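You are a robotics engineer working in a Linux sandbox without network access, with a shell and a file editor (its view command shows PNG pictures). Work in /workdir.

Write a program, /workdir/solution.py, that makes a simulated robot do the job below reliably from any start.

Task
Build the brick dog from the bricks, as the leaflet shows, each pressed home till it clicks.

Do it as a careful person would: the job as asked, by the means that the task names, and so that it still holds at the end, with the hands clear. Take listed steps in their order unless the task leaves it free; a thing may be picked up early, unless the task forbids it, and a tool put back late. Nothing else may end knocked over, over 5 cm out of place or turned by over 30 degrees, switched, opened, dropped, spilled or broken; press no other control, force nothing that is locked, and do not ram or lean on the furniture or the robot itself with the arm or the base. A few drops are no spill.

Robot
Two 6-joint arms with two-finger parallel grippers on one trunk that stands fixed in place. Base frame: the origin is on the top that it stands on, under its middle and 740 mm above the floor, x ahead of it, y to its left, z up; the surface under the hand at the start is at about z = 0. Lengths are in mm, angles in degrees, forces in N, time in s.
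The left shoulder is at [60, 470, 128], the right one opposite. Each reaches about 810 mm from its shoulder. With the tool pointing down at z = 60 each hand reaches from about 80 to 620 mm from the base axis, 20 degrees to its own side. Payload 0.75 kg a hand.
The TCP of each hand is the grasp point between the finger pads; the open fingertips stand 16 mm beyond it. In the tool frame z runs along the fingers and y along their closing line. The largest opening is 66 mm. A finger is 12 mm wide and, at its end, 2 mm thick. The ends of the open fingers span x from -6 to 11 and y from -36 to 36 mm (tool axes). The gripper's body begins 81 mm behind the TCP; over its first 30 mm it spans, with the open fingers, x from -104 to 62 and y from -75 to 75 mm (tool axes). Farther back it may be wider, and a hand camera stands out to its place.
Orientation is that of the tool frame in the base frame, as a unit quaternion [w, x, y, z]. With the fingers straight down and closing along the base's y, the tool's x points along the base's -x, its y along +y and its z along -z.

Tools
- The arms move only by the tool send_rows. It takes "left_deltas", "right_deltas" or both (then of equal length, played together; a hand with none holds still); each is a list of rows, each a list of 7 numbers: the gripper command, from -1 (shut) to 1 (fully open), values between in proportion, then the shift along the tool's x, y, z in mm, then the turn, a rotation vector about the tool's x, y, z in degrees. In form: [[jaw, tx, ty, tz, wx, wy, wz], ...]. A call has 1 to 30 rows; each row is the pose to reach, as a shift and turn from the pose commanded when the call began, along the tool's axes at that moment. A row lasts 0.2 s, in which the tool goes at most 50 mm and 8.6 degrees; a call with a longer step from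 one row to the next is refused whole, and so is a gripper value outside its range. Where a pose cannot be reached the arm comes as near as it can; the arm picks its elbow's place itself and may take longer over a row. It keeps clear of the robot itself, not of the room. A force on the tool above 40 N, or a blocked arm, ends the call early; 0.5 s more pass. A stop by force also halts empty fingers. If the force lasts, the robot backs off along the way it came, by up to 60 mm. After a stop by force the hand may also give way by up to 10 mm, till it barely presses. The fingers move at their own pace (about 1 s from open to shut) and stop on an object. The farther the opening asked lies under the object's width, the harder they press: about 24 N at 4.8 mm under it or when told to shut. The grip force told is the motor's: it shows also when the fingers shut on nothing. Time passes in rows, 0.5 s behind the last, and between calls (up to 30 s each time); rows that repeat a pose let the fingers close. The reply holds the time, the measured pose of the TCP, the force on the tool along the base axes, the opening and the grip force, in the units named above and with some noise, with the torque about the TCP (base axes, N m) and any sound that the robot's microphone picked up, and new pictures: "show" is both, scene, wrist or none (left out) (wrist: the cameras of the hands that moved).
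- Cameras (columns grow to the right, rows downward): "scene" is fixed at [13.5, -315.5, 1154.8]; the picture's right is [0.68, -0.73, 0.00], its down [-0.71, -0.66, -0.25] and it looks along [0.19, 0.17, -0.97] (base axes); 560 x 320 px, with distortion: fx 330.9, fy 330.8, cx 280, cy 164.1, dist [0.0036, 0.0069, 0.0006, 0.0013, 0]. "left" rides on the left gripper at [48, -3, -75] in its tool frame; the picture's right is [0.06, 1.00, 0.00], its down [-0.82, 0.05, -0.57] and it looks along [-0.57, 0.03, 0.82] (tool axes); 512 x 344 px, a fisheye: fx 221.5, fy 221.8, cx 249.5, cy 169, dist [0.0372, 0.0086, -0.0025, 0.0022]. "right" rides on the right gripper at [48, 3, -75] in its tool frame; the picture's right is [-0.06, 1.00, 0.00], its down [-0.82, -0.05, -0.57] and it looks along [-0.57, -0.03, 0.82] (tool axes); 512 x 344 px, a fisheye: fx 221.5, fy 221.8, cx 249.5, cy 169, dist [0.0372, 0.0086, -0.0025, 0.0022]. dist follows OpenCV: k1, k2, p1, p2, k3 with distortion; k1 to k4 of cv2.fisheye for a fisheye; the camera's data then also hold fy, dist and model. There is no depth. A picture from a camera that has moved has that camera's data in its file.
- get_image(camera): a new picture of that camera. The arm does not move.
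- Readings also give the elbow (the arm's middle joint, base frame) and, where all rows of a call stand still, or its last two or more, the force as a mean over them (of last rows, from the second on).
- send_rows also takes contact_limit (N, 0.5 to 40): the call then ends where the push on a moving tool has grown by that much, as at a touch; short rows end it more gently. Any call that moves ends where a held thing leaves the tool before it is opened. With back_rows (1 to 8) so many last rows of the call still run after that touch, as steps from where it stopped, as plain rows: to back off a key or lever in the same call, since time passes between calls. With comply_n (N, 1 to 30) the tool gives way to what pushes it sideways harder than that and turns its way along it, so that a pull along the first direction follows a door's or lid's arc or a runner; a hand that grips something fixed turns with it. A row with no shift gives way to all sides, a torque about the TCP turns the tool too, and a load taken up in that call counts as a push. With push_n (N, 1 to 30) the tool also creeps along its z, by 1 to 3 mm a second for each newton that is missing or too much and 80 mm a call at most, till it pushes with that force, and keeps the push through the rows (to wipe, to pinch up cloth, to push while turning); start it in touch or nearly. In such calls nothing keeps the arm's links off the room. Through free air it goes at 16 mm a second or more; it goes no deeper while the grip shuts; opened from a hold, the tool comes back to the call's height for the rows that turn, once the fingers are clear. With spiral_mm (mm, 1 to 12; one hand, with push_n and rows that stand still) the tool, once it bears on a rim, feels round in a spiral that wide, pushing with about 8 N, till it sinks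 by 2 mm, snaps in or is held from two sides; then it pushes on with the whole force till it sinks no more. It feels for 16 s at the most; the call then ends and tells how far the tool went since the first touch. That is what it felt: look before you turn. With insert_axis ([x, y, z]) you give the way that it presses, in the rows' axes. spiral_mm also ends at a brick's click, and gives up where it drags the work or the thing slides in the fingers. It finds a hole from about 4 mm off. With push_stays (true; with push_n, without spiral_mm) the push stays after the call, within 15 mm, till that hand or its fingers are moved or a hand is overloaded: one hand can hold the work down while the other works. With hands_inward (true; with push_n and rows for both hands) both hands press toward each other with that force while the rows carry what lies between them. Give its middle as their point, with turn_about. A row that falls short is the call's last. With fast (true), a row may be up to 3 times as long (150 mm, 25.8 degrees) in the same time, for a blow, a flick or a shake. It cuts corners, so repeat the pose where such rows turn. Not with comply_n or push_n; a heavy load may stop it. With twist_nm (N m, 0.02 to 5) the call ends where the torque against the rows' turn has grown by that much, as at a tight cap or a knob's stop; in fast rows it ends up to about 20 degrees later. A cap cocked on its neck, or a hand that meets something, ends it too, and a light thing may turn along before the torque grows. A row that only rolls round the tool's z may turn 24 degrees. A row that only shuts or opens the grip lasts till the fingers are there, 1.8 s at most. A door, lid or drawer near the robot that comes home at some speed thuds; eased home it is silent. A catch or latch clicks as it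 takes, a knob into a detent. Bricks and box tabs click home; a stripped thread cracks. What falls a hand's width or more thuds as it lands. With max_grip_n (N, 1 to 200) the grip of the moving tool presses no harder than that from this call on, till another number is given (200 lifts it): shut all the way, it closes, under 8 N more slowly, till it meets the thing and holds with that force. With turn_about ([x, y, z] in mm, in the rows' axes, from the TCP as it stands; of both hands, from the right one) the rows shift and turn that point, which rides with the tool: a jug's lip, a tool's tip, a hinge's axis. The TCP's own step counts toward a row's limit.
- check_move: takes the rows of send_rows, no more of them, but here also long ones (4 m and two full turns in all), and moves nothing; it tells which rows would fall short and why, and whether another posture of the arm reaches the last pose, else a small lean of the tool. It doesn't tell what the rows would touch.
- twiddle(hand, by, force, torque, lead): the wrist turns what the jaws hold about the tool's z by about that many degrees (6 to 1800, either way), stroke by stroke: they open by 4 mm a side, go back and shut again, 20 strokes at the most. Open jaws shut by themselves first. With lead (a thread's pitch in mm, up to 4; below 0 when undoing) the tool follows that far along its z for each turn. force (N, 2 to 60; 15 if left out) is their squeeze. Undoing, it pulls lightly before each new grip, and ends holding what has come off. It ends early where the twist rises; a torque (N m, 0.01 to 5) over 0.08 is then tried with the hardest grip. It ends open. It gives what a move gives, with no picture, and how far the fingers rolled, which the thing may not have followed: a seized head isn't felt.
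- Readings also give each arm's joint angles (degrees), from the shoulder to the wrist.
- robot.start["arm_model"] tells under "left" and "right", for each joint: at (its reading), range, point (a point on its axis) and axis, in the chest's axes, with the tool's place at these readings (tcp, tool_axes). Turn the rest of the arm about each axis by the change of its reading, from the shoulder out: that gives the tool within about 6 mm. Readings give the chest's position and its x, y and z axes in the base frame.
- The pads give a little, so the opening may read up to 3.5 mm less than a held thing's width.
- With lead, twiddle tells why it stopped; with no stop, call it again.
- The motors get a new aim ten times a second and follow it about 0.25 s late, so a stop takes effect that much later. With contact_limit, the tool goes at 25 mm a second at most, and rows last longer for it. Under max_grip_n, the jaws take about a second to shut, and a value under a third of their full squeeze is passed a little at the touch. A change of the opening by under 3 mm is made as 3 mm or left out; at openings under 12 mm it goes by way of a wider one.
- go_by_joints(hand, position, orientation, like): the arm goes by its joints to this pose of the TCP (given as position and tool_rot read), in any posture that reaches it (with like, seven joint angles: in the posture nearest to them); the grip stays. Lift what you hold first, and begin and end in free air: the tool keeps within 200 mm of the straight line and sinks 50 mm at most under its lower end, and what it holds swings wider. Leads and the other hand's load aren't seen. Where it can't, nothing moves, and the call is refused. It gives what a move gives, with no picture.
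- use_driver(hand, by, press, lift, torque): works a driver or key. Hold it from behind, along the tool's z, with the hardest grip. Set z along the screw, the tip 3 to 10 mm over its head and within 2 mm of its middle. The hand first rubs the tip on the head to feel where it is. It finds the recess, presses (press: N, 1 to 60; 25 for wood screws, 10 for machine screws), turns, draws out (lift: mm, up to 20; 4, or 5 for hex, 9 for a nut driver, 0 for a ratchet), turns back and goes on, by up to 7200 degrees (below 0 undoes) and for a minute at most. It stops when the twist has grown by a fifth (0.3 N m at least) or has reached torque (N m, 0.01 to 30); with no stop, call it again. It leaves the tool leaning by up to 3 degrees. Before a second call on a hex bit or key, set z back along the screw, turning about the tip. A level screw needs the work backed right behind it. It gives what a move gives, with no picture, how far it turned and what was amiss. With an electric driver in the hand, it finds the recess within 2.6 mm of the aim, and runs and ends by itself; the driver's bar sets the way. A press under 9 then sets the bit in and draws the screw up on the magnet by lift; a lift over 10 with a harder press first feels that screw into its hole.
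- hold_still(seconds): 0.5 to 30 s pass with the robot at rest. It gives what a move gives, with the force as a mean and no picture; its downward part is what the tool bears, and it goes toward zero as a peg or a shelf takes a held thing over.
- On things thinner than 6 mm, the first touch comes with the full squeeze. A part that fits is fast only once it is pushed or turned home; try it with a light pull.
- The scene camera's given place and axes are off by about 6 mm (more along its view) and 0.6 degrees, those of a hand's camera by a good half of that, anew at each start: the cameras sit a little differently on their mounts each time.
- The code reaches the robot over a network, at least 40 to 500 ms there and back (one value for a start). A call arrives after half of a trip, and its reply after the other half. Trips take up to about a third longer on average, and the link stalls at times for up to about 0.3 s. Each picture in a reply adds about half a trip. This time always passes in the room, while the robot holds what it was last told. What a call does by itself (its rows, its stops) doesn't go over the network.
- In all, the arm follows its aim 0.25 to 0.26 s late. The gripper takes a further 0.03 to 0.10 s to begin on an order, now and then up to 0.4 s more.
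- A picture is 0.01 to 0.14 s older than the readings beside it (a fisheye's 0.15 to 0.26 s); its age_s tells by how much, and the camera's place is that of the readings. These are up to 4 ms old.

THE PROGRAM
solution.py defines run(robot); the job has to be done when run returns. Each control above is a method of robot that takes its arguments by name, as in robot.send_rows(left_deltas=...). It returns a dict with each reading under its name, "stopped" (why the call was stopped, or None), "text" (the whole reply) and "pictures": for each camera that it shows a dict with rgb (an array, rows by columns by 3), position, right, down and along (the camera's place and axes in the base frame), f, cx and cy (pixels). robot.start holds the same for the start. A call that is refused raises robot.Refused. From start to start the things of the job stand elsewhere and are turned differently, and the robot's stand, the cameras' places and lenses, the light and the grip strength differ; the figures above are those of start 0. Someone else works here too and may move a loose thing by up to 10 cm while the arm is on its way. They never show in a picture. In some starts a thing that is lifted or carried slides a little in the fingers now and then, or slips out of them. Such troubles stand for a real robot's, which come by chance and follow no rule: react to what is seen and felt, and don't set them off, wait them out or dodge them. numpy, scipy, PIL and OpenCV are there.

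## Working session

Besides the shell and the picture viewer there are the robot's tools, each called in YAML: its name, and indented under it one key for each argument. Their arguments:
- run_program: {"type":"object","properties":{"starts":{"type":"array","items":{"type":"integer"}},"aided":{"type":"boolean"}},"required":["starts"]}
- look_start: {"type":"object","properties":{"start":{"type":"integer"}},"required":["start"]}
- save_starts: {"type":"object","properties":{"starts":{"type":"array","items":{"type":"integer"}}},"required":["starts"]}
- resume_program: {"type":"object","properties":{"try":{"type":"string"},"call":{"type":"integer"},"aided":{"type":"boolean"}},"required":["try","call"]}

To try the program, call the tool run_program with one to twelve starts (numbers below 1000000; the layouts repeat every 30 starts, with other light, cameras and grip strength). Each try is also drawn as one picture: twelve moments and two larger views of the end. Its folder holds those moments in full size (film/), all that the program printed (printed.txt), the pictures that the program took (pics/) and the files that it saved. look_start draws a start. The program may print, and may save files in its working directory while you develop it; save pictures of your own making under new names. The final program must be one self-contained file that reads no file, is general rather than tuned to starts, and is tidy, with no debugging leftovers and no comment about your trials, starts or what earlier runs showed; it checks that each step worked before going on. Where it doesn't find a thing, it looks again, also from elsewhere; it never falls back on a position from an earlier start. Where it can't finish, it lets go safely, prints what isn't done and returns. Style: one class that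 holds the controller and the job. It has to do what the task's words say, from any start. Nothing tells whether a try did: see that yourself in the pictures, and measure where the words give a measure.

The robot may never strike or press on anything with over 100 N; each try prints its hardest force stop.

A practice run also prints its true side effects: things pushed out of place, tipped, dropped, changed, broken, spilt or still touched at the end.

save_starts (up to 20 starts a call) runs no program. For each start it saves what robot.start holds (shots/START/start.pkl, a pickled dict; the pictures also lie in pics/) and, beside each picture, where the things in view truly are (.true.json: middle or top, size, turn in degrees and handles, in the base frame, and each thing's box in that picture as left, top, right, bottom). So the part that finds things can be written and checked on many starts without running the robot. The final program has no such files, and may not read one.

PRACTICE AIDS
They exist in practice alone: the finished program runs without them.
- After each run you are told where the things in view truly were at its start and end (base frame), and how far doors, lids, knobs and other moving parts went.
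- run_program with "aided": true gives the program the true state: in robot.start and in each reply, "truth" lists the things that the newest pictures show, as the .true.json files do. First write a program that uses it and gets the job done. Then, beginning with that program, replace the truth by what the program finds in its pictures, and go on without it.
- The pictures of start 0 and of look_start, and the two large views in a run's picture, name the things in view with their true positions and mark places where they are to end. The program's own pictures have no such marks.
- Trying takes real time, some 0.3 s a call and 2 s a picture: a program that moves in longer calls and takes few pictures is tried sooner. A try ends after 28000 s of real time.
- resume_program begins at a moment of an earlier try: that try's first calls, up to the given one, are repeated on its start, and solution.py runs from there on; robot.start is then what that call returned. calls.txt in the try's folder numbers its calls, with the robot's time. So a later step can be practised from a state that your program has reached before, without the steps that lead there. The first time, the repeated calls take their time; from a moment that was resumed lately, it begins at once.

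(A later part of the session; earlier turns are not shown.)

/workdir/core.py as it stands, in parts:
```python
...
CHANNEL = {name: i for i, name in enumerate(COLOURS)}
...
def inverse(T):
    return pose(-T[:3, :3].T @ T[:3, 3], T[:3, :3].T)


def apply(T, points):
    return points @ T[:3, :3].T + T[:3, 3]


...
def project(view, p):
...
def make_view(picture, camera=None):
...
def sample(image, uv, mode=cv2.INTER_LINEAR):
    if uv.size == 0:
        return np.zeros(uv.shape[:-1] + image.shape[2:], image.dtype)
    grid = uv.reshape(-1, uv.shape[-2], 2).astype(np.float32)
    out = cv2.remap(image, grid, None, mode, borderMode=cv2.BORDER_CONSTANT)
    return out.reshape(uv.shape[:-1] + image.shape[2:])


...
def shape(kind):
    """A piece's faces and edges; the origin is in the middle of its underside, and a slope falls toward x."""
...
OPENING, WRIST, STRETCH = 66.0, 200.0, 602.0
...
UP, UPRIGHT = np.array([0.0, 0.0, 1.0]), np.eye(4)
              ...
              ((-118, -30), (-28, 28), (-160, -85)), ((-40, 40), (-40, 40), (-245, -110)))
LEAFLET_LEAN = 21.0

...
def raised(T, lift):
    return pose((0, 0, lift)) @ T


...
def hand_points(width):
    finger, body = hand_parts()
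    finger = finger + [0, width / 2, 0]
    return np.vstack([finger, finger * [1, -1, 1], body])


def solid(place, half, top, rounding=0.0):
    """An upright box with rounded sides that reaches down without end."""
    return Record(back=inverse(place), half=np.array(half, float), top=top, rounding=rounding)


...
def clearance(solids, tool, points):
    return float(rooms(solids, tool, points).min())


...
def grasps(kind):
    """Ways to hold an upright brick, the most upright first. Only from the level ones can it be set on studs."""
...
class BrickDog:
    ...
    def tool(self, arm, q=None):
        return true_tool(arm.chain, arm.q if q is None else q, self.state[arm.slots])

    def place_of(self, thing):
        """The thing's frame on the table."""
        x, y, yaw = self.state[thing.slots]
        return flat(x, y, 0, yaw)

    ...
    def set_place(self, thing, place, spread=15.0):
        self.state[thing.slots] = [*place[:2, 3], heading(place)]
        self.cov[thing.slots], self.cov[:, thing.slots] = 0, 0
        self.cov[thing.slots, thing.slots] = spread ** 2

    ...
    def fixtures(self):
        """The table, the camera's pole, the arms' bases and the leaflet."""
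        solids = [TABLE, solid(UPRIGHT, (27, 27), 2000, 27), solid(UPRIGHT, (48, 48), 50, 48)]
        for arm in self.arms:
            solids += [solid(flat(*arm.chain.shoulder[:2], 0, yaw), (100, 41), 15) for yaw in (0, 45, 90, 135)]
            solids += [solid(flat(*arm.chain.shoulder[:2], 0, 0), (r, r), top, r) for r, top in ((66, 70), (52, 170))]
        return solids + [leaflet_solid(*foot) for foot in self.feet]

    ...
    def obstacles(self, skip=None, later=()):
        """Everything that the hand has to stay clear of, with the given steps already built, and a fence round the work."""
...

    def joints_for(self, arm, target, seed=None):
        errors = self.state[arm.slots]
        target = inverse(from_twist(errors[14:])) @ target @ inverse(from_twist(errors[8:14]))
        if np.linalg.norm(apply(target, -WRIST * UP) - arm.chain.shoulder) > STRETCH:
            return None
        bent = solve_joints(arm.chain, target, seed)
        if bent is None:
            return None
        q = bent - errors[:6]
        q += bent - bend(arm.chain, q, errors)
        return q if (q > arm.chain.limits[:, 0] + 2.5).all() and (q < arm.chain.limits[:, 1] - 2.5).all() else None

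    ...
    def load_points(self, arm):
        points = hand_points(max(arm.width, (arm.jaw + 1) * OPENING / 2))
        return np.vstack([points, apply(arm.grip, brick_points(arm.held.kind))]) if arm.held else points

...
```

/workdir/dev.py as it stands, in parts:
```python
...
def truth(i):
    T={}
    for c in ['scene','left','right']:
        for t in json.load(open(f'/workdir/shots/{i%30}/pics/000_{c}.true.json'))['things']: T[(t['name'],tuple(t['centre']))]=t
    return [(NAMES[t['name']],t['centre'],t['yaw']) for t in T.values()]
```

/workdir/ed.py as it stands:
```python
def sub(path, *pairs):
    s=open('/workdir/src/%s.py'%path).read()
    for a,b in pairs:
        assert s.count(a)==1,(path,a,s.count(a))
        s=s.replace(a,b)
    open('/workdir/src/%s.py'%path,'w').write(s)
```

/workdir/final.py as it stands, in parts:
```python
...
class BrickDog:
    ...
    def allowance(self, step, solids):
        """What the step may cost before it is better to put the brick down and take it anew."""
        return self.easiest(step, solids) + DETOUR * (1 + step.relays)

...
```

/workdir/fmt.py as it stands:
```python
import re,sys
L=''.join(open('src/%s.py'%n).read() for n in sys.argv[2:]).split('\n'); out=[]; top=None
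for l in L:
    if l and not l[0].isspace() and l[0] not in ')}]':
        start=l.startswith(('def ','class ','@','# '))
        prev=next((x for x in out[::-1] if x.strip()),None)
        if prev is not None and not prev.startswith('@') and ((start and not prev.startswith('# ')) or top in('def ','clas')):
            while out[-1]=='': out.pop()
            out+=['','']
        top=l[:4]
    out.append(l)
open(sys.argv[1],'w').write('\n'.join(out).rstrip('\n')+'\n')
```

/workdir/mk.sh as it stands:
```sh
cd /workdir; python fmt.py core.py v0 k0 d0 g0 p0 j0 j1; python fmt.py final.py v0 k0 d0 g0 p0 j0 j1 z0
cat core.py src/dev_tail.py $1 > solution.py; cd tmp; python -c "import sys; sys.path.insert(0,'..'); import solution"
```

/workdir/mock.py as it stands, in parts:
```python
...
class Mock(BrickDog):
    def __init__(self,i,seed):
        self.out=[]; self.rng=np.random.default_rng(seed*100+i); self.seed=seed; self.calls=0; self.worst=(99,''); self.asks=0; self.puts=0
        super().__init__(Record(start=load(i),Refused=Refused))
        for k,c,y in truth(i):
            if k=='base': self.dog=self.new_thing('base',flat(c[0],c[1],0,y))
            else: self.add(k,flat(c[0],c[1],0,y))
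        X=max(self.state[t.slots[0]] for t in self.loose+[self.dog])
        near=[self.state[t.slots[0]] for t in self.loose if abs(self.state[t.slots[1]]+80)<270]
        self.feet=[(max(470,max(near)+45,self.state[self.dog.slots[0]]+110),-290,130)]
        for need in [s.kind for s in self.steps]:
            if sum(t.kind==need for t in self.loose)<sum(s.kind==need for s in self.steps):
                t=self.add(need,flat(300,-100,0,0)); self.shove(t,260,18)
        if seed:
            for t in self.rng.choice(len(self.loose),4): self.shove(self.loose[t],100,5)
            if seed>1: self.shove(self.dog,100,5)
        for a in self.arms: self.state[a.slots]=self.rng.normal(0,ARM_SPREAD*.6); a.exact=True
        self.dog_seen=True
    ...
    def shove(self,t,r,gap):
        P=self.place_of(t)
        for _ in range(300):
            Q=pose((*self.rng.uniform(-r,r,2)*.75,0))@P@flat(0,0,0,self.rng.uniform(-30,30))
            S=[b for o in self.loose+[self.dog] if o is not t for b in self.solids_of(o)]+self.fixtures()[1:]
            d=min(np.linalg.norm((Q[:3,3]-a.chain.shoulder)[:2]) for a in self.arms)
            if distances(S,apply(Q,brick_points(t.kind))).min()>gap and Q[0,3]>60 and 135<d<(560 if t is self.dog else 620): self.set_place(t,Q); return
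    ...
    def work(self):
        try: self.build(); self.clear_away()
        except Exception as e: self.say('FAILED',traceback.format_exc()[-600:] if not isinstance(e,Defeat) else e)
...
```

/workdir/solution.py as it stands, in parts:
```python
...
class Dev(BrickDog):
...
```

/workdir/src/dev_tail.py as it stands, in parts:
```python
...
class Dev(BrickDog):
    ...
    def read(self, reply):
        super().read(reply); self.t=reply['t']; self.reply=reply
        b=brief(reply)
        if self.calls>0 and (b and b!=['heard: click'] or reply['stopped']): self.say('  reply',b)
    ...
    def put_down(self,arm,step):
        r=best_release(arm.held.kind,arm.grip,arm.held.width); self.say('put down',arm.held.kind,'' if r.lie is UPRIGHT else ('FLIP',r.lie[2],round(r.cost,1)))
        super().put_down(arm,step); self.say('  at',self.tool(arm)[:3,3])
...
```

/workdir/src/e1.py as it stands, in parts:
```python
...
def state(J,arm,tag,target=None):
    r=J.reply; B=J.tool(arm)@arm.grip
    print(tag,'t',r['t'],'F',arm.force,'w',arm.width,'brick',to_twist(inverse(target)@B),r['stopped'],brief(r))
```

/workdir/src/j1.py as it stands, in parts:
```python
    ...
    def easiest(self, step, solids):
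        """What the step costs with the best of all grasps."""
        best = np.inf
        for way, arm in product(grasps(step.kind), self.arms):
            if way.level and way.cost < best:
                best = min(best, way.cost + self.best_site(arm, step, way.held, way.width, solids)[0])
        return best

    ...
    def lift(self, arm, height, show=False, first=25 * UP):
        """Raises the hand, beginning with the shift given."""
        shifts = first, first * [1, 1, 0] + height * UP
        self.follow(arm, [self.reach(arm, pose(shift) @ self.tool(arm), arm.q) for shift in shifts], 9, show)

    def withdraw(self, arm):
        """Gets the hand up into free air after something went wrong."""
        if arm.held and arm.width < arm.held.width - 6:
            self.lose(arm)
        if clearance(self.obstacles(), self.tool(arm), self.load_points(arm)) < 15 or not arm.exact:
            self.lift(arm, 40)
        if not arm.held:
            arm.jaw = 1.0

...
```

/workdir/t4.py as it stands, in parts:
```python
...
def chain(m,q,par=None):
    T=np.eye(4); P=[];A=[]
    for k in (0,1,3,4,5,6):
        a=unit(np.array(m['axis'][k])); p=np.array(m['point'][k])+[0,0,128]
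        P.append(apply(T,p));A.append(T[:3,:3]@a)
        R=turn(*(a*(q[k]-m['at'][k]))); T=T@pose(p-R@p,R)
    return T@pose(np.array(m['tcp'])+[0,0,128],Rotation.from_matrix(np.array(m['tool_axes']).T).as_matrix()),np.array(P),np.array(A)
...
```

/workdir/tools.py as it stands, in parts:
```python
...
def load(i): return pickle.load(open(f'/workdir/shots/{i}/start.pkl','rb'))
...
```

```bash
cd /workdir && export OMP_NUM_THREADS=1 OPENBLAS_NUM_THREADS=1 && python - <<'E'
from ed import sub
sub('j0',('''        if np.linalg.norm(apply(target, -WRIST * UP) - arm.chain.shoulder) > STRETCH:
            return None
''','''        span = apply(target, -WRIST * UP) - arm.chain.shoulder
        links = arm.chain.shoulder[:2] + np.linspace(0, 1, 25)[:, None] * span[:2]
        if np.linalg.norm(span) > STRETCH or np.linalg.norm(links, axis=1).min() < POLE + 48:
            return None
'''),
('''    def joints_for(self, arm, target, seed=None):
''','''    def joints_for(self, arm, target, seed=None):
        """Joints that truly bring the hand to a pose, or None if it is too far or the camera's pole is in the arm's way."""
'''),
('solid(UPRIGHT, (27, 27), 2000, 27)','solid(UPRIGHT, (POLE, POLE), 2000, POLE)'))
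sub('g0',('LEAFLET_LEAN = 21.0','LEAFLET_LEAN, POLE = 21.0, 27.0'))
sub('j1',('''        if clearance(self.obstacles(), self.tool(arm), self.load_points(arm)) < 15 or not arm.exact:
            self.lift(arm, 40)
''','''        here, higher = (clearance(self.obstacles(), raised(self.tool(arm), z), self.load_points(arm)) for z in (0, 40))
        if self.tool(arm)[2, 3] < 220 and (here < min(15, higher - 2) or not arm.exact):
            self.lift(arm, 40)
'''))
E
sh mk.sh; time timeout 560 python mock.py "[8]+list(range(22,30))" "[1,2]" | cut -c1-330
```

```text
(8, 1) puts 8 asks 5 worst (6.2, 15) cpu 36 
real	9m20.010s
user	0m0.315s
sys	0m0.032s
```

```bash
cd /workdir && pkill -f mock.py; export OMP_NUM_THREADS=1 OPENBLAS_NUM_THREADS=1 && cat > t21.py <<'E'
from mock import *
class M(Mock):
    def say(self,*a): print(round(time.process_time()),*a,flush=True)
    def plan_pick(self,things,step=None):
        p=super().plan_pick(things,step); self.say('plan',len(self.dog.parts)-1,p.thing.kind,self.state[p.thing.slots],p.arm.hand,round(p.cost,1),p.way.key,step and round(self.easiest(step,self.obstacles()),1)); return p
    def put_down(self,arm,step): self.say('put down',arm.held.failures); super().put_down(arm,step)
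J=M(*eval(sys.argv[1])); print(J.state[J.dog.slots],J.feet); J.work()
E
timeout 100 python t21.py 22,1 | tail -22 | cut -c1-200
```

```text
[ 406.   15. -177.] [(np.float64(516.0), -290, 130)]
7 plan 0 white 2x4 [ 278. -281. -129.] right 0.2 (180, 0, 0, 0) 0.0
8 plan 1 white 2x4 [250. -90.  -4.] left 3.1 (0, 0, -16, 0) 1.4
11 plan 2 red round [407.05 105.65  26.09] left 4.0 (255, 0, 16, 0) 4.0
13 plan 3 orange 2x2 [ 182. -201.   57.] right 0.4 (0, 0, 0, 0) 0.0
14 plan 4 orange 2x2 [ 220.25 -394.08   51.72] right 3.2 (0, 0, 16, 0) 1.4
15 plan 5 white 2x8 [ 345. -181.   35.] right 1.9 (0, 0, 8, 0) 0.5
16 plan 6 orange 2x3 [375. 274. -11.] left 2.3 (0, 0, -16, 0) 2.3
16 plan 7 black 2x3 [ 96. 117. -54.] left 0.6 (0, 0, -8, 0) 0.6
18 plan 8 orange 2x2 [ 426.89 -226.51   -7.34] right 0.6 (0, 0, -8, 0) 0.0
19 plan 9 blue plate [ 338. -417.   50.] right 5.5 (0, 0, 24, 0) 2.5
20 plan 10 orange slope [101. 321. 137.] left 0.9 (180, 0, 8, 0) 0.1
21 plan 11 white 2x4 [ 422. -361.  -92.] right 5.7 (180, 0, 24, 0) 3.2
22 plan 12 white 1x2 [509.78 208.23  38.97] left 2.2 (90, 0, 0, 0) 0.3
23 plan 13 orange 2x4 [460. 175.  99.] left 2.6 (180, 0, -16, 0) 2.6
28 plan 14 black round [ 444. -111. -117.] right 0.3 (270, 0, 0, 0) inf
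30 put down 0
```

```bash
cd /workdir && export OMP_NUM_THREADS=1 OPENBLAS_NUM_THREADS=1 && cat > t22.py <<'E'
from mock import *
J=Mock(22,1); 
for _ in range(2):
    J.state[J.dog.slots[2]]+=180
    print(J.state[J.dog.slots],[round(float(J.easiest(s,J.obstacles(later=J.steps[:s.number]))),1) for s in J.steps])
J.state[J.dog.slots[2]]=-177
s=J.steps[14]; S=J.obstacles(later=J.steps[:14]); w=[w for w in grasps(s.kind) if w.level and w.key[0]%180==0]
for way in w:
    T=J.place_of(J.dog)@s.site@way.held
    print(way.key,[round(float(np.linalg.norm(apply(raised(T,27),-WRIST*UP)-a.chain.shoulder))) for a in J.arms],[J.joints_for(a,raised(T,27)) is not None for a in J.arms],round(clearance(S,raised(T,2),hand_points(40)),1))
print([J.state[a.slots] for a in J.arms])
E
python t22.py
```

```text
[406.  15.   3.] [0.0, 1.4, 4.0, 0.0, 1.4, 0.5, 2.3, 0.6, 0.0, 2.5, 0.1, 3.2, 0.3, 2.6, inf, 2.5, 3.2, 1.5]
[406.  15. 183.] [inf, 0.1, 0.0, 2.5, 0.2, 1.5, 0.6, 2.3, 4.3, 0.7, 5.4, 0.7, 6.0, 1.3, 0.6, 1.7, 0.5, 1.9]
(0, 0, 0, 0) [589, 609] [True, False] 5.4
(180, 0, 0, 0) [592, 612] [True, False] 3.9
(0, 0, 8, 0) [576, 593] [True, True] 5.3
(0, 0, -8, 0) [603, 625] [False, False] 4.0
(180, 0, 8, 0) [606, 628] [False, False] 2.0
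(180, 0, -8, 0) [578, 596] [True, True] 5.3
(0, 0, 16, 0) [562, 577] [True, True] 5.2
(0, 0, -16, 0) [616, 640] [False, False] 1.7
(180, 0, 16, 0) [619, 642] [False, False] -0.2
(180, 0, -16, 0) [565, 580] [True, True] 5.2
(0, 0, 24, 0) [548, 561] [True, True] 5.2
(0, 0, -24, 0) [629, 653] [False, False] -0.6
(180, 0, 24, 0) [631, 656] [False, False] -2.0
(180, 0, -24, 0) [551, 565] [True, True] 5.2
(0, 0, 32, 0) [535, 546] [True, True] 5.2
(0, 0, -32, 0) [640, 666] [False, False] -2.5
(180, 0, 32, 0) [642, 669] [False, False] -3.3
(180, 0, -32, 0) [537, 549] [True, True] 5.2
[array([-0.61,  1.11,  0.37,  0.33, -1.58,  0.44, -0.94,  0.53,  0.07,  0.32,  0.46, -0.27,  0.  , -0.05, -0.31, -0.98,  0.62, -0.19,  0.11, -0.24]), array([-0.98, -1.08, -1.38, -0.35,  0.59,  1.03, -0.27, -0.55,  0.85, -0.16,  0.41,  0.18, -0.05, -0.01, -0.02, -0.51, -0.92,  0.11,  0.29,  0.63])]
```

```bash
cd /workdir && export OMP_NUM_THREADS=1 OPENBLAS_NUM_THREADS=1 && python - <<'E'
import sys; sys.path.insert(0,'.')
from dev import *
from core import *
ims=[];F={}
for i in range(30):
    s=load(i); v=make_view(s['pictures']['scene'])
    xs=np.arange(420,620,2.); ys=np.arange(-480,360,4.)
    g=np.stack(np.meshgrid(xs,ys,indexing='ij'),-1); P=np.dstack([g,np.zeros(g.shape[:2])])
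    w=sample(v.colour[CHANNEL['white']],project(v,apply(inverse(v.camera),P)))
    wood=sample(v.colour[CHANNEL['wood']],project(v,apply(inverse(v.camera),P)))
    e=np.minimum(w[4:],wood[:-4]); sc=e.sum(1); k=sc.argmax(); m=cv2.morphologyEx((e[max(k-1,0):k+2].max(0)>.5).astype(np.uint8)[None],cv2.MORPH_OPEN,np.ones((1,9)))[0]
    F[i]=(xs[k+2],ys[m>0].min(),ys[m>0].max()) if m.any() else None
    b=[t for t in truth(i) if t[0]=='base'][0]
    print(i,np.round(F[i] or 0),round(sc[k]),'plate',np.round(b[1][:2]),round(b[2]))
pickle.dump(F,open('tmp/feet.pkl','wb'))
E
```

```text
0 [ 476. -344.   72.] 39 plate [ 302. -206.] 89
1 [ 538. -216.   32.] 52 plate [322.  -6.] -93
2 [ 534. -268.  132.] 90 plate [243. 126.] 97
3 [ 488. -408.  -16.] 89 plate [  68. -169.] -170
4 [ 528. -312.  108.] 103 plate [ 186. -194.] 41
5 [ 522. -288.   84.] 65 plate [271. -93.] 22
6 [ 548. -292.   76.] 89 plate [ 311. -112.] -88
7 [ 544. -144.   60.] 51 plate [271. -68.] 26
8 [ 462. -224.  192.] 100 plate [ 74. 140.] 165
9 [ 558. -384.   40.] 89 plate [ 145. -168.] -116
10 [ 546. -320.  104.] 95 plate [ 321. -122.] -91
11 [ 526. -240.  176.] 80 plate [ 224. -113.] -19
12 [ 480. -216.    4.] 49 plate [ 153. -120.] -11
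13 [ 528. -388.    8.] 69 plate [ 392. -146.] -71
14 [ 482. -208.  208.] 43 plate [153.  16.] 92
15 [540. -20. 168.] 47 plate [238. -52.] 131
16 [ 530. -340.   76.] 33 plate [ 243. -102.] 134
17 [ 530. -384. -172.] 53 plate [ 296. -186.] -94
18 [ 526. -264.  152.] 80 plate [410.  34.] 138
19 [ 540. -428.   -8.] 58 plate [ 159. -145.] -10
20 [ 550. -452.  -32.] 87 plate [ 335. -229.] -87
21 [ 560. -104.   92.] 52 plate [149. -83.] 99
22 [532. -64. 112.] 43 plate [406.  15.] -177
23 [ 540. -308.  120.] 92 plate [ 320. -101.] -89
24 [ 476. -224.  -40.] 51 plate [221. -82.] -172
25 [ 472. -148.  280.] 75 plate [259.   8.] -92
26 [ 536. -320.  100.] 83 plate [394. -81.] 61
27 [ 540. -184.   48.] 57 plate [ 338. -159.] -90
28 [ 534. -444. -200.] 58 plate [ 334. -134.] 90
29 [ 536. -392.   36.] 104 plate [ 301. -123.] -88
```

```bash
cd /workdir && export OMP_NUM_THREADS=1 OPENBLAS_NUM_THREADS=1 && python - <<'E'
s=open('mock.py').read()
a=s.index("        X=max(");b=s.index("        for need in")
s=s[:a]+"        x,y0,y1=pickle.load(open('/workdir/tmp/feet.pkl','rb'))[i%30]; m=max(0,420-(y1-y0))/2; self.feet=[(x,y0-m,y1+m)]\n"+s[b:]
open('mock.py','w').write(s)
E
cat > t22.py <<'E'
from mock import *
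def costs(J): return [min(99,float(J.easiest(s,J.obstacles(later=J.steps[:s.number])))) for s in J.steps]
def f(i):
    J=Mock(i,0); o=[]
    for _ in range(2):
        J.state[J.dog.slots[2]]+=180; o.append(costs(J))
    k=int(np.minimum(o[0],20).sum()<np.minimum(o[1],20).sum()); J.state[J.dog.slots[2]]+=180*k; P=J.place_of(J.dog); w=[]
    L=J.loose
    for n in range(6):
        J.set_place(J.dog,P); J.loose=[]; J.shove(J.dog,100,5); w.append(round(max(costs(J))))
    return i,round(max(o[1-k]),1),round(max(o[k]),1),w
for r in Pool(2).imap(f,range(30)): print(r,flush=True)
E
time timeout 560 python t22.py
```

```text
(0, 0.0, 0.4, [0, 0, 0, 0, 0, 0])
(1, 0.5, 0.9, [2, 0, 2, 0, 0, 0])
(2, 0.0, 0.4, [0, 0, 0, 0, 0, 0])
(3, 0.1, 0.4, [0, 0, 0, 0, 0, 0])
(4, 0.0, 0.4, [0, 0, 0, 0, 0, 0])
(5, 0.0, 0.5, [0, 0, 0, 0, 0, 0])
(6, 0.0, 0.5, [0, 0, 0, 0, 0, 0])
(7, 0.0, 0.4, [0, 0, 0, 0, 0, 0])
(8, 0.9, 1.0, [0, 0, 1, 0, 0, 0])
(9, 0.1, 0.4, [0, 0, 0, 0, 0, 0])
(10, 0.0, 0.5, [1, 0, 0, 0, 0, 0])
(11, 0.1, 0.1, [0, 0, 0, 0, 0, 0])
(12, 0.1, 0.1, [0, 1, 0, 0, 0, 99])
(13, 0.7, 0.8, [1, 0, 3, 1, 1, 1])
(14, 0.1, 0.4, [9, 9, 0, 0, 2, 0])
(15, 0.0, 0.2, [0, 0, 0, 0, 1, 0])
(16, 0.1, 0.2, [0, 0, 0, 0, 0, 0])
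(17, 0.0, 0.5, [0, 0, 0, 0, 0, 0])
(18, 4.2, 7.6, [2, 2, 1, 1, 1, 1])
(19, 0.1, 0.1, [0, 1, 1, 0, 0, 0])
(20, 0.0, 0.3, [0, 0, 0, 0, 0, 0])
(21, 0.0, 0.4, [0, 0, 0, 0, 0, 0])
(22, 6.0, 99, [2, 3, 2, 4, 2, 1])
(23, 0.0, 0.4, [0, 0, 0, 0, 0, 0])
(24, 0.0, 0.2, [0, 0, 0, 0, 0, 0])
(25, 0.4, 0.4, [0, 0, 0, 0, 0, 0])
(26, 1.1, 1.8, [0, 5, 0, 1, 0, 2])
(27, 0.0, 0.4, [0, 0, 1, 1, 0, 1])
(28, 0.0, 0.5, [0, 0, 1, 0, 0, 1])
(29, 0.0, 0.4, [1, 0, 0, 0, 0, 0])
real	1m43.469s
user	3m19.186s
sys	0m0.561s
```

```bash
cd /workdir && export OMP_NUM_THREADS=1 OPENBLAS_NUM_THREADS=1 && python - <<'E'
from ed import sub
sub('j1',('''        limit, best = min(self.allowance(step, then), 30), None
''','''        limit, best = self.allowance(step, then), None
'''),('if cost < bound and lie is UPRIGHT:','if cost < bound and lie is UPRIGHT and limit < np.inf:'))
E
cat > src/x_ears.py <<'E'

LEAFLET=(('white 2x4',2,0,1,0),('orange 2x4',1,0,4,90),('orange 2x2',1,0,7,0),('black slope',1,-2,7,-90),('black slope',1,2,7,90))
_press=Dev.press
def press(self,arm,above,first,most,gently=False):
    if gently and len(self.dog.parts)==5: self.say('seat only'); _press(self,arm,above,4,4,gently); return 27
    return _press(self,arm,above,first,most,gently)
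Dev.press=press
E
sh mk.sh src/x_ears.py
```

```text
(no output)
```

run_program:
  starts: [3,5,9,11]
  aided: true

```text
start 3: the program ran to its end; ended at 426 s after 183 calls; force stops 0; side effects: none; picture: runs/026_start3/film.png
truly, at the start (base frame, mm): green base plate middle [68.0, -169.0, 5.0], turned -170.0 degrees; white two-by-four brick middle [319.0, -462.0, 12.0], turned -21.0 degrees; white two-by-four brick middle [279.0, -610.0, 12.0], turned -31.0 degrees; red round brick middle [257.0, -355.0, 12.0], turned -100.0 degrees; orange two-by-two brick middle [224.0, -526.0, 12.0], turned -27.0 degrees; orange two-by-two brick middle [377.0, -569.0, 12.0], turned -113.0 degrees; white two-by-eight brick middle [402.0, -55.0, 12.0], turned 11.0 degrees; orange two-by-two brick middle [298.0, -222.0, 12.0], turned 82.0 degrees; black two-by-three brick middle [365.0, -209.0, 12.0], turned 116.0 degrees; orange two-by-three brick middle [160.0, 40.0, 12.0], turned -62.0 degrees; orange two-by-two sloped brick middle [329.0, 49.0, 12.0], turned -111.0 degrees; blue two-by-three building plate middle [-12.0, -338.0, 5.0], turned 75.0 degrees; white one-by-two brick middle [329.0, -149.0, 12.0], turned -148.0 degrees; white two-by-four brick middle [378.0, -384.0, 12.0], turned 175.0 degrees; orange two-by-four brick middle [413.0, 173.0, 12.0], turned 22.0 degrees; black round plate middle [402.0, -274.0, 5.0], turned 58.0 degrees
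truly, at the end (base frame, mm): green base plate middle [68.0, -169.0, 5.0], turned -169.0 degrees; white two-by-four brick middle [319.0, -462.0, 12.0], turned -21.0 degrees; white two-by-four brick middle [279.0, -610.0, 12.0], turned -31.0 degrees; red round brick middle [257.0, -355.0, 12.0], turned -100.0 degrees; orange two-by-two brick middle [224.0, -526.0, 12.0], turned -27.0 degrees; orange two-by-two brick middle [84.0, -166.0, 57.0], turned 11.0 degrees; white two-by-eight brick middle [402.0, -55.0, 12.0], turned 11.0 degrees; orange two-by-two brick middle [298.0, -222.0, 12.0], turned 82.0 degrees; black two-by-three brick middle [365.0, -209.0, 12.0], turned 116.0 degrees; orange two-by-three brick middle [160.0, 40.0, 12.0], turned -62.0 degrees; orange two-by-two sloped brick middle [329.0, 49.0, 12.0], turned -111.0 degrees; blue two-by-three building plate middle [-12.0, -338.0, 5.0], turned 75.0 degrees; white one-by-two brick middle [329.0, -149.0, 12.0], turned -148.0 degrees; white two-by-four brick middle [99.0, -163.0, 18.0], turned -169.0 degrees; orange two-by-four brick middle [84.0, -166.0, 37.0], turned -79.0 degrees; black round plate middle [402.0, -274.0, 5.0], turned 58.0 degrees
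The dog is built, and every piece has been pressed home.
parts 5 joints 5 sounds 5 t 426.2 cpu 28

start 5: the program ran to its end; ended at 674 s after 231 calls; force stops 0; side effects: none; picture: runs/026_start5/film.png
truly, at the start (base frame, mm): green base plate middle [271.0, -93.0, 5.0], turned 22.0 degrees; white two-by-four brick middle [283.0, -384.0, 12.0], turned -158.0 degrees; white two-by-four brick middle [355.0, -214.0, 12.0], turned 16.0 degrees; red round brick middle [437.0, -54.0, 12.0], turned -157.0 degrees; orange two-by-two brick middle [354.0, -317.0, 12.0], turned 9.0 degrees; orange two-by-two brick middle [82.0, -329.0, 12.0], turned -72.0 degrees; white two-by-eight brick middle [286.0, 73.0, 12.0], turned 51.0 degrees; orange two-by-two brick middle [180.0, -316.0, 12.0], turned 100.0 degrees; black two-by-three brick middle [308.0, 191.0, 12.0], turned -36.0 degrees; orange two-by-three brick middle [461.0, 75.0, 12.0], turned 58.0 degrees; orange two-by-two sloped brick middle [195.0, 257.0, 12.0], turned 83.0 degrees; blue two-by-three building plate middle [455.0, -414.0, 5.0], turned 111.0 degrees; white one-by-two brick middle [536.0, 247.0, 12.0], turned -38.0 degrees; white two-by-four brick middle [469.0, -275.0, 12.0], turned -76.0 degrees; orange two-by-four brick middle [110.0, 159.0, 12.0], turned -66.0 degrees; black round plate middle [273.0, -553.0, 5.0], turned 126.0 degrees
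truly, at the end (base frame, mm): green base plate middle [264.0, -83.0, 5.0], turned 21.0 degrees; white two-by-four brick middle [234.0, -95.0, 18.0], turned -159.0 degrees; white two-by-four brick middle [355.0, -214.0, 12.0], turned 16.0 degrees; red round brick middle [437.0, -54.0, 12.0], turned -157.0 degrees; orange two-by-two brick middle [249.0, -89.0, 57.0], turned 111.0 degrees; orange two-by-two brick middle [82.0, -329.0, 12.0], turned -72.0 degrees; white two-by-eight brick middle [286.0, 73.0, 12.0], turned 51.0 degrees; orange two-by-two brick middle [180.0, -316.0, 12.0], turned 100.0 degrees; black two-by-three brick middle [308.0, 191.0, 12.0], turned -36.0 degrees; orange two-by-three brick middle [461.0, 75.0, 12.0], turned 58.0 degrees; orange two-by-two sloped brick middle [195.0, 257.0, 12.0], turned 83.0 degrees; blue two-by-three building plate middle [455.0, -414.0, 5.0], turned 111.0 degrees; white one-by-two brick middle [536.0, 247.0, 12.0], turned -38.0 degrees; white two-by-four brick middle [469.0, -275.0, 12.0], turned -76.0 degrees; orange two-by-four brick middle [249.0, -89.0, 37.0], turned -69.0 degrees; black round plate middle [273.0, -553.0, 5.0], turned 126.0 degrees
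Not finished: the black slope is nowhere to be seen. Not on yet: black slope.
parts 4 joints 4 sounds 4 t 674.3 cpu 59

start 9: the program ran to its end; ended at 588 s after 261 calls; force stops 0; side effects: none; picture: runs/026_start9/film.png
truly, at the start (base frame, mm): green base plate middle [145.0, -168.0, 5.0], turned -116.0 degrees; white two-by-four brick middle [190.0, -390.0, 12.0], turned -33.0 degrees; white two-by-four brick middle [293.0, -339.0, 12.0], turned 1.0 degrees; red round brick middle [367.0, -254.0, 12.0], turned 73.0 degrees; orange two-by-two brick middle [289.0, -136.0, 12.0], turned 123.0 degrees; orange two-by-two brick middle [481.0, -285.0, 12.0], turned -95.0 degrees; white two-by-eight brick middle [410.0, -44.0, 12.0], turned -71.0 degrees; orange two-by-two brick middle [290.0, -492.0, 12.0], turned 128.0 degrees; black two-by-three brick middle [353.0, 167.0, 12.0], turned -121.0 degrees; orange two-by-three brick middle [278.0, 104.0, 12.0], turned -140.0 degrees; orange two-by-two sloped brick middle [477.0, 174.0, 12.0], turned -149.0 degrees; blue two-by-three building plate middle [395.0, -405.0, 5.0], turned -164.0 degrees; white one-by-two brick middle [377.0, -156.0, 12.0], turned 0.0 degrees; white two-by-four brick middle [213.0, -520.0, 12.0], turned 48.0 degrees; orange two-by-four brick middle [367.0, 72.0, 12.0], turned 176.0 degrees; black round plate middle [272.0, -252.0, 5.0], turned -92.0 degrees
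truly, at the end (base frame, mm): green base plate middle [145.0, -169.0, 5.0], turned -115.0 degrees; white two-by-four brick middle [190.0, -390.0, 12.0], turned -33.0 degrees; white two-by-four brick middle [291.0, -439.0, 12.0], turned 5.0 degrees; red round brick middle [367.0, -254.0, 12.0], turned 73.0 degrees; orange two-by-two brick middle [138.0, -184.0, 57.0], turned 155.0 degrees; orange two-by-two brick middle [481.0, -285.0, 12.0], turned -95.0 degrees; white two-by-eight brick middle [410.0, -44.0, 12.0], turned -71.0 degrees; orange two-by-two brick middle [290.0, -492.0, 12.0], turned 128.0 degrees; black two-by-three brick middle [353.0, 167.0, 12.0], turned -121.0 degrees; orange two-by-three brick middle [278.0, 104.0, 12.0], turned -140.0 degrees; orange two-by-two sloped brick middle [477.0, 174.0, 12.0], turned -149.0 degrees; blue two-by-three building plate middle [395.0, -405.0, 5.0], turned -164.0 degrees; white one-by-two brick middle [377.0, -156.0, 12.0], turned 0.0 degrees; white two-by-four brick middle [131.0, -198.0, 18.0], turned 65.0 degrees; orange two-by-four brick middle [138.0, -184.0, 37.0], turned 155.0 degrees; black round plate middle [272.0, -252.0, 5.0], turned -92.0 degrees
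The dog is built, and every piece has been pressed home.
parts 5 joints 5 sounds 5 t 588.0 cpu 35

start 11: the program ran to its end; ended at 615 s after 242 calls; force stops 0; side effects: none; picture: runs/026_start11/film.png
truly, at the start (base frame, mm): green base plate middle [224.0, -113.0, 5.0], turned -19.0 degrees; white two-by-four brick middle [390.0, -247.0, 12.0], turned 31.0 degrees; white two-by-four brick middle [141.0, -272.0, 12.0], turned 137.0 degrees; red round brick middle [279.0, -504.0, 12.0], turned -38.0 degrees; orange two-by-two brick middle [293.0, -3.0, 12.0], turned -172.0 degrees; orange two-by-two brick middle [355.0, -343.0, 12.0], turned -153.0 degrees; white two-by-eight brick middle [231.0, 185.0, 12.0], turned 52.0 degrees; orange two-by-two brick middle [312.0, -408.0, 12.0], turned -57.0 degrees; black two-by-three brick middle [151.0, 66.0, 12.0], turned 114.0 degrees; orange two-by-three brick middle [445.0, -99.0, 12.0], turned -157.0 degrees; orange two-by-two sloped brick middle [425.0, 285.0, 12.0], turned -91.0 degrees; blue two-by-three building plate middle [610.0, -303.0, 5.0], turned 132.0 degrees; white one-by-two brick middle [234.0, 76.0, 12.0], turned -169.0 degrees; white two-by-four brick middle [345.0, 21.0, 12.0], turned -84.0 degrees; orange two-by-four brick middle [503.0, 239.0, 12.0], turned 0.0 degrees; black round plate middle [263.0, -311.0, 5.0], turned 59.0 degrees
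truly, at the end (base frame, mm): green base plate middle [225.0, -113.0, 5.0], turned -19.0 degrees; white two-by-four brick middle [255.0, -124.0, 18.0], turned -19.0 degrees; white two-by-four brick middle [141.0, -272.0, 12.0], turned 137.0 degrees; red round brick middle [279.0, -504.0, 12.0], turned -38.0 degrees; orange two-by-two brick middle [293.0, -3.0, 12.0], turned -172.0 degrees; orange two-by-two brick middle [240.0, -118.0, 57.0], turned -109.0 degrees; white two-by-eight brick middle [231.0, 185.0, 12.0], turned 52.0 degrees; orange two-by-two brick middle [312.0, -408.0, 12.0], turned -57.0 degrees; black two-by-three brick middle [151.0, 66.0, 12.0], turned 114.0 degrees; orange two-by-three brick middle [445.0, -99.0, 12.0], turned -157.0 degrees; orange two-by-two sloped brick middle [425.0, 285.0, 12.0], turned -91.0 degrees; blue two-by-three building plate middle [610.0, -303.0, 5.0], turned 132.0 degrees; white one-by-two brick middle [234.0, 76.0, 12.0], turned -169.0 degrees; white two-by-four brick middle [345.0, 21.0, 12.0], turned -84.0 degrees; orange two-by-four brick middle [240.0, -119.0, 37.0], turned -109.0 degrees; black round plate middle [263.0, -311.0, 5.0], turned 59.0 degrees
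Not finished: gave up on the black slope. Not on yet: black slope.
parts 4 joints 4 sounds 4 t 615.2 cpu 61
```

```bash
cd /workdir && ls && ls src runs | head -100
```

```text
core.py
dd.py
dev.py
dv.py
ed.py
explib.py
final.py
fmt.py
fr.py
lv.py
mk.sh
mock.py
pics
plot.py
rect.py
runs
shots
solution.py
src
src_old4
src_old5
start0
t1.py
t10.py
t11.py
t12.py
t13.py
t14.py
t15.py
t16.py
t17.py
t18.py
t19.py
t2.py
t20.py
t21.py
t22.py
t3.py
t4.py
t5.py
t6.py
t7.py
t8.py
t9.py
tmp
tools.py
tr.py
runs:
002_start1
004_start0
005_start0
006_start0
007_start0
007_start6
008_start0
008_start6
009_start0
010_start0
011_start0
012_start0
013_start0
014_start0
015_start0
016_start0
017_start0
017_start28
018_start0
019_start0
020_start0
020_start1
021_start0
022_start0
022_start1
022_start2
023_start0
024_start0
025_start0
025_start1
025_start3
025_start4
025_start5
025_start6
026_start11
026_start3
026_start5
026_start9

src:
c0.py
d0.py
dev_tail.py
e0.py
e1.py
g0.py
j0.py
j1.py
k0.py
p0.py
probe_tail.py
r1.py
r2.py
r3.py
r4.py
r5.py
r6.py
v0.py
x_ears.py
z0.py
```

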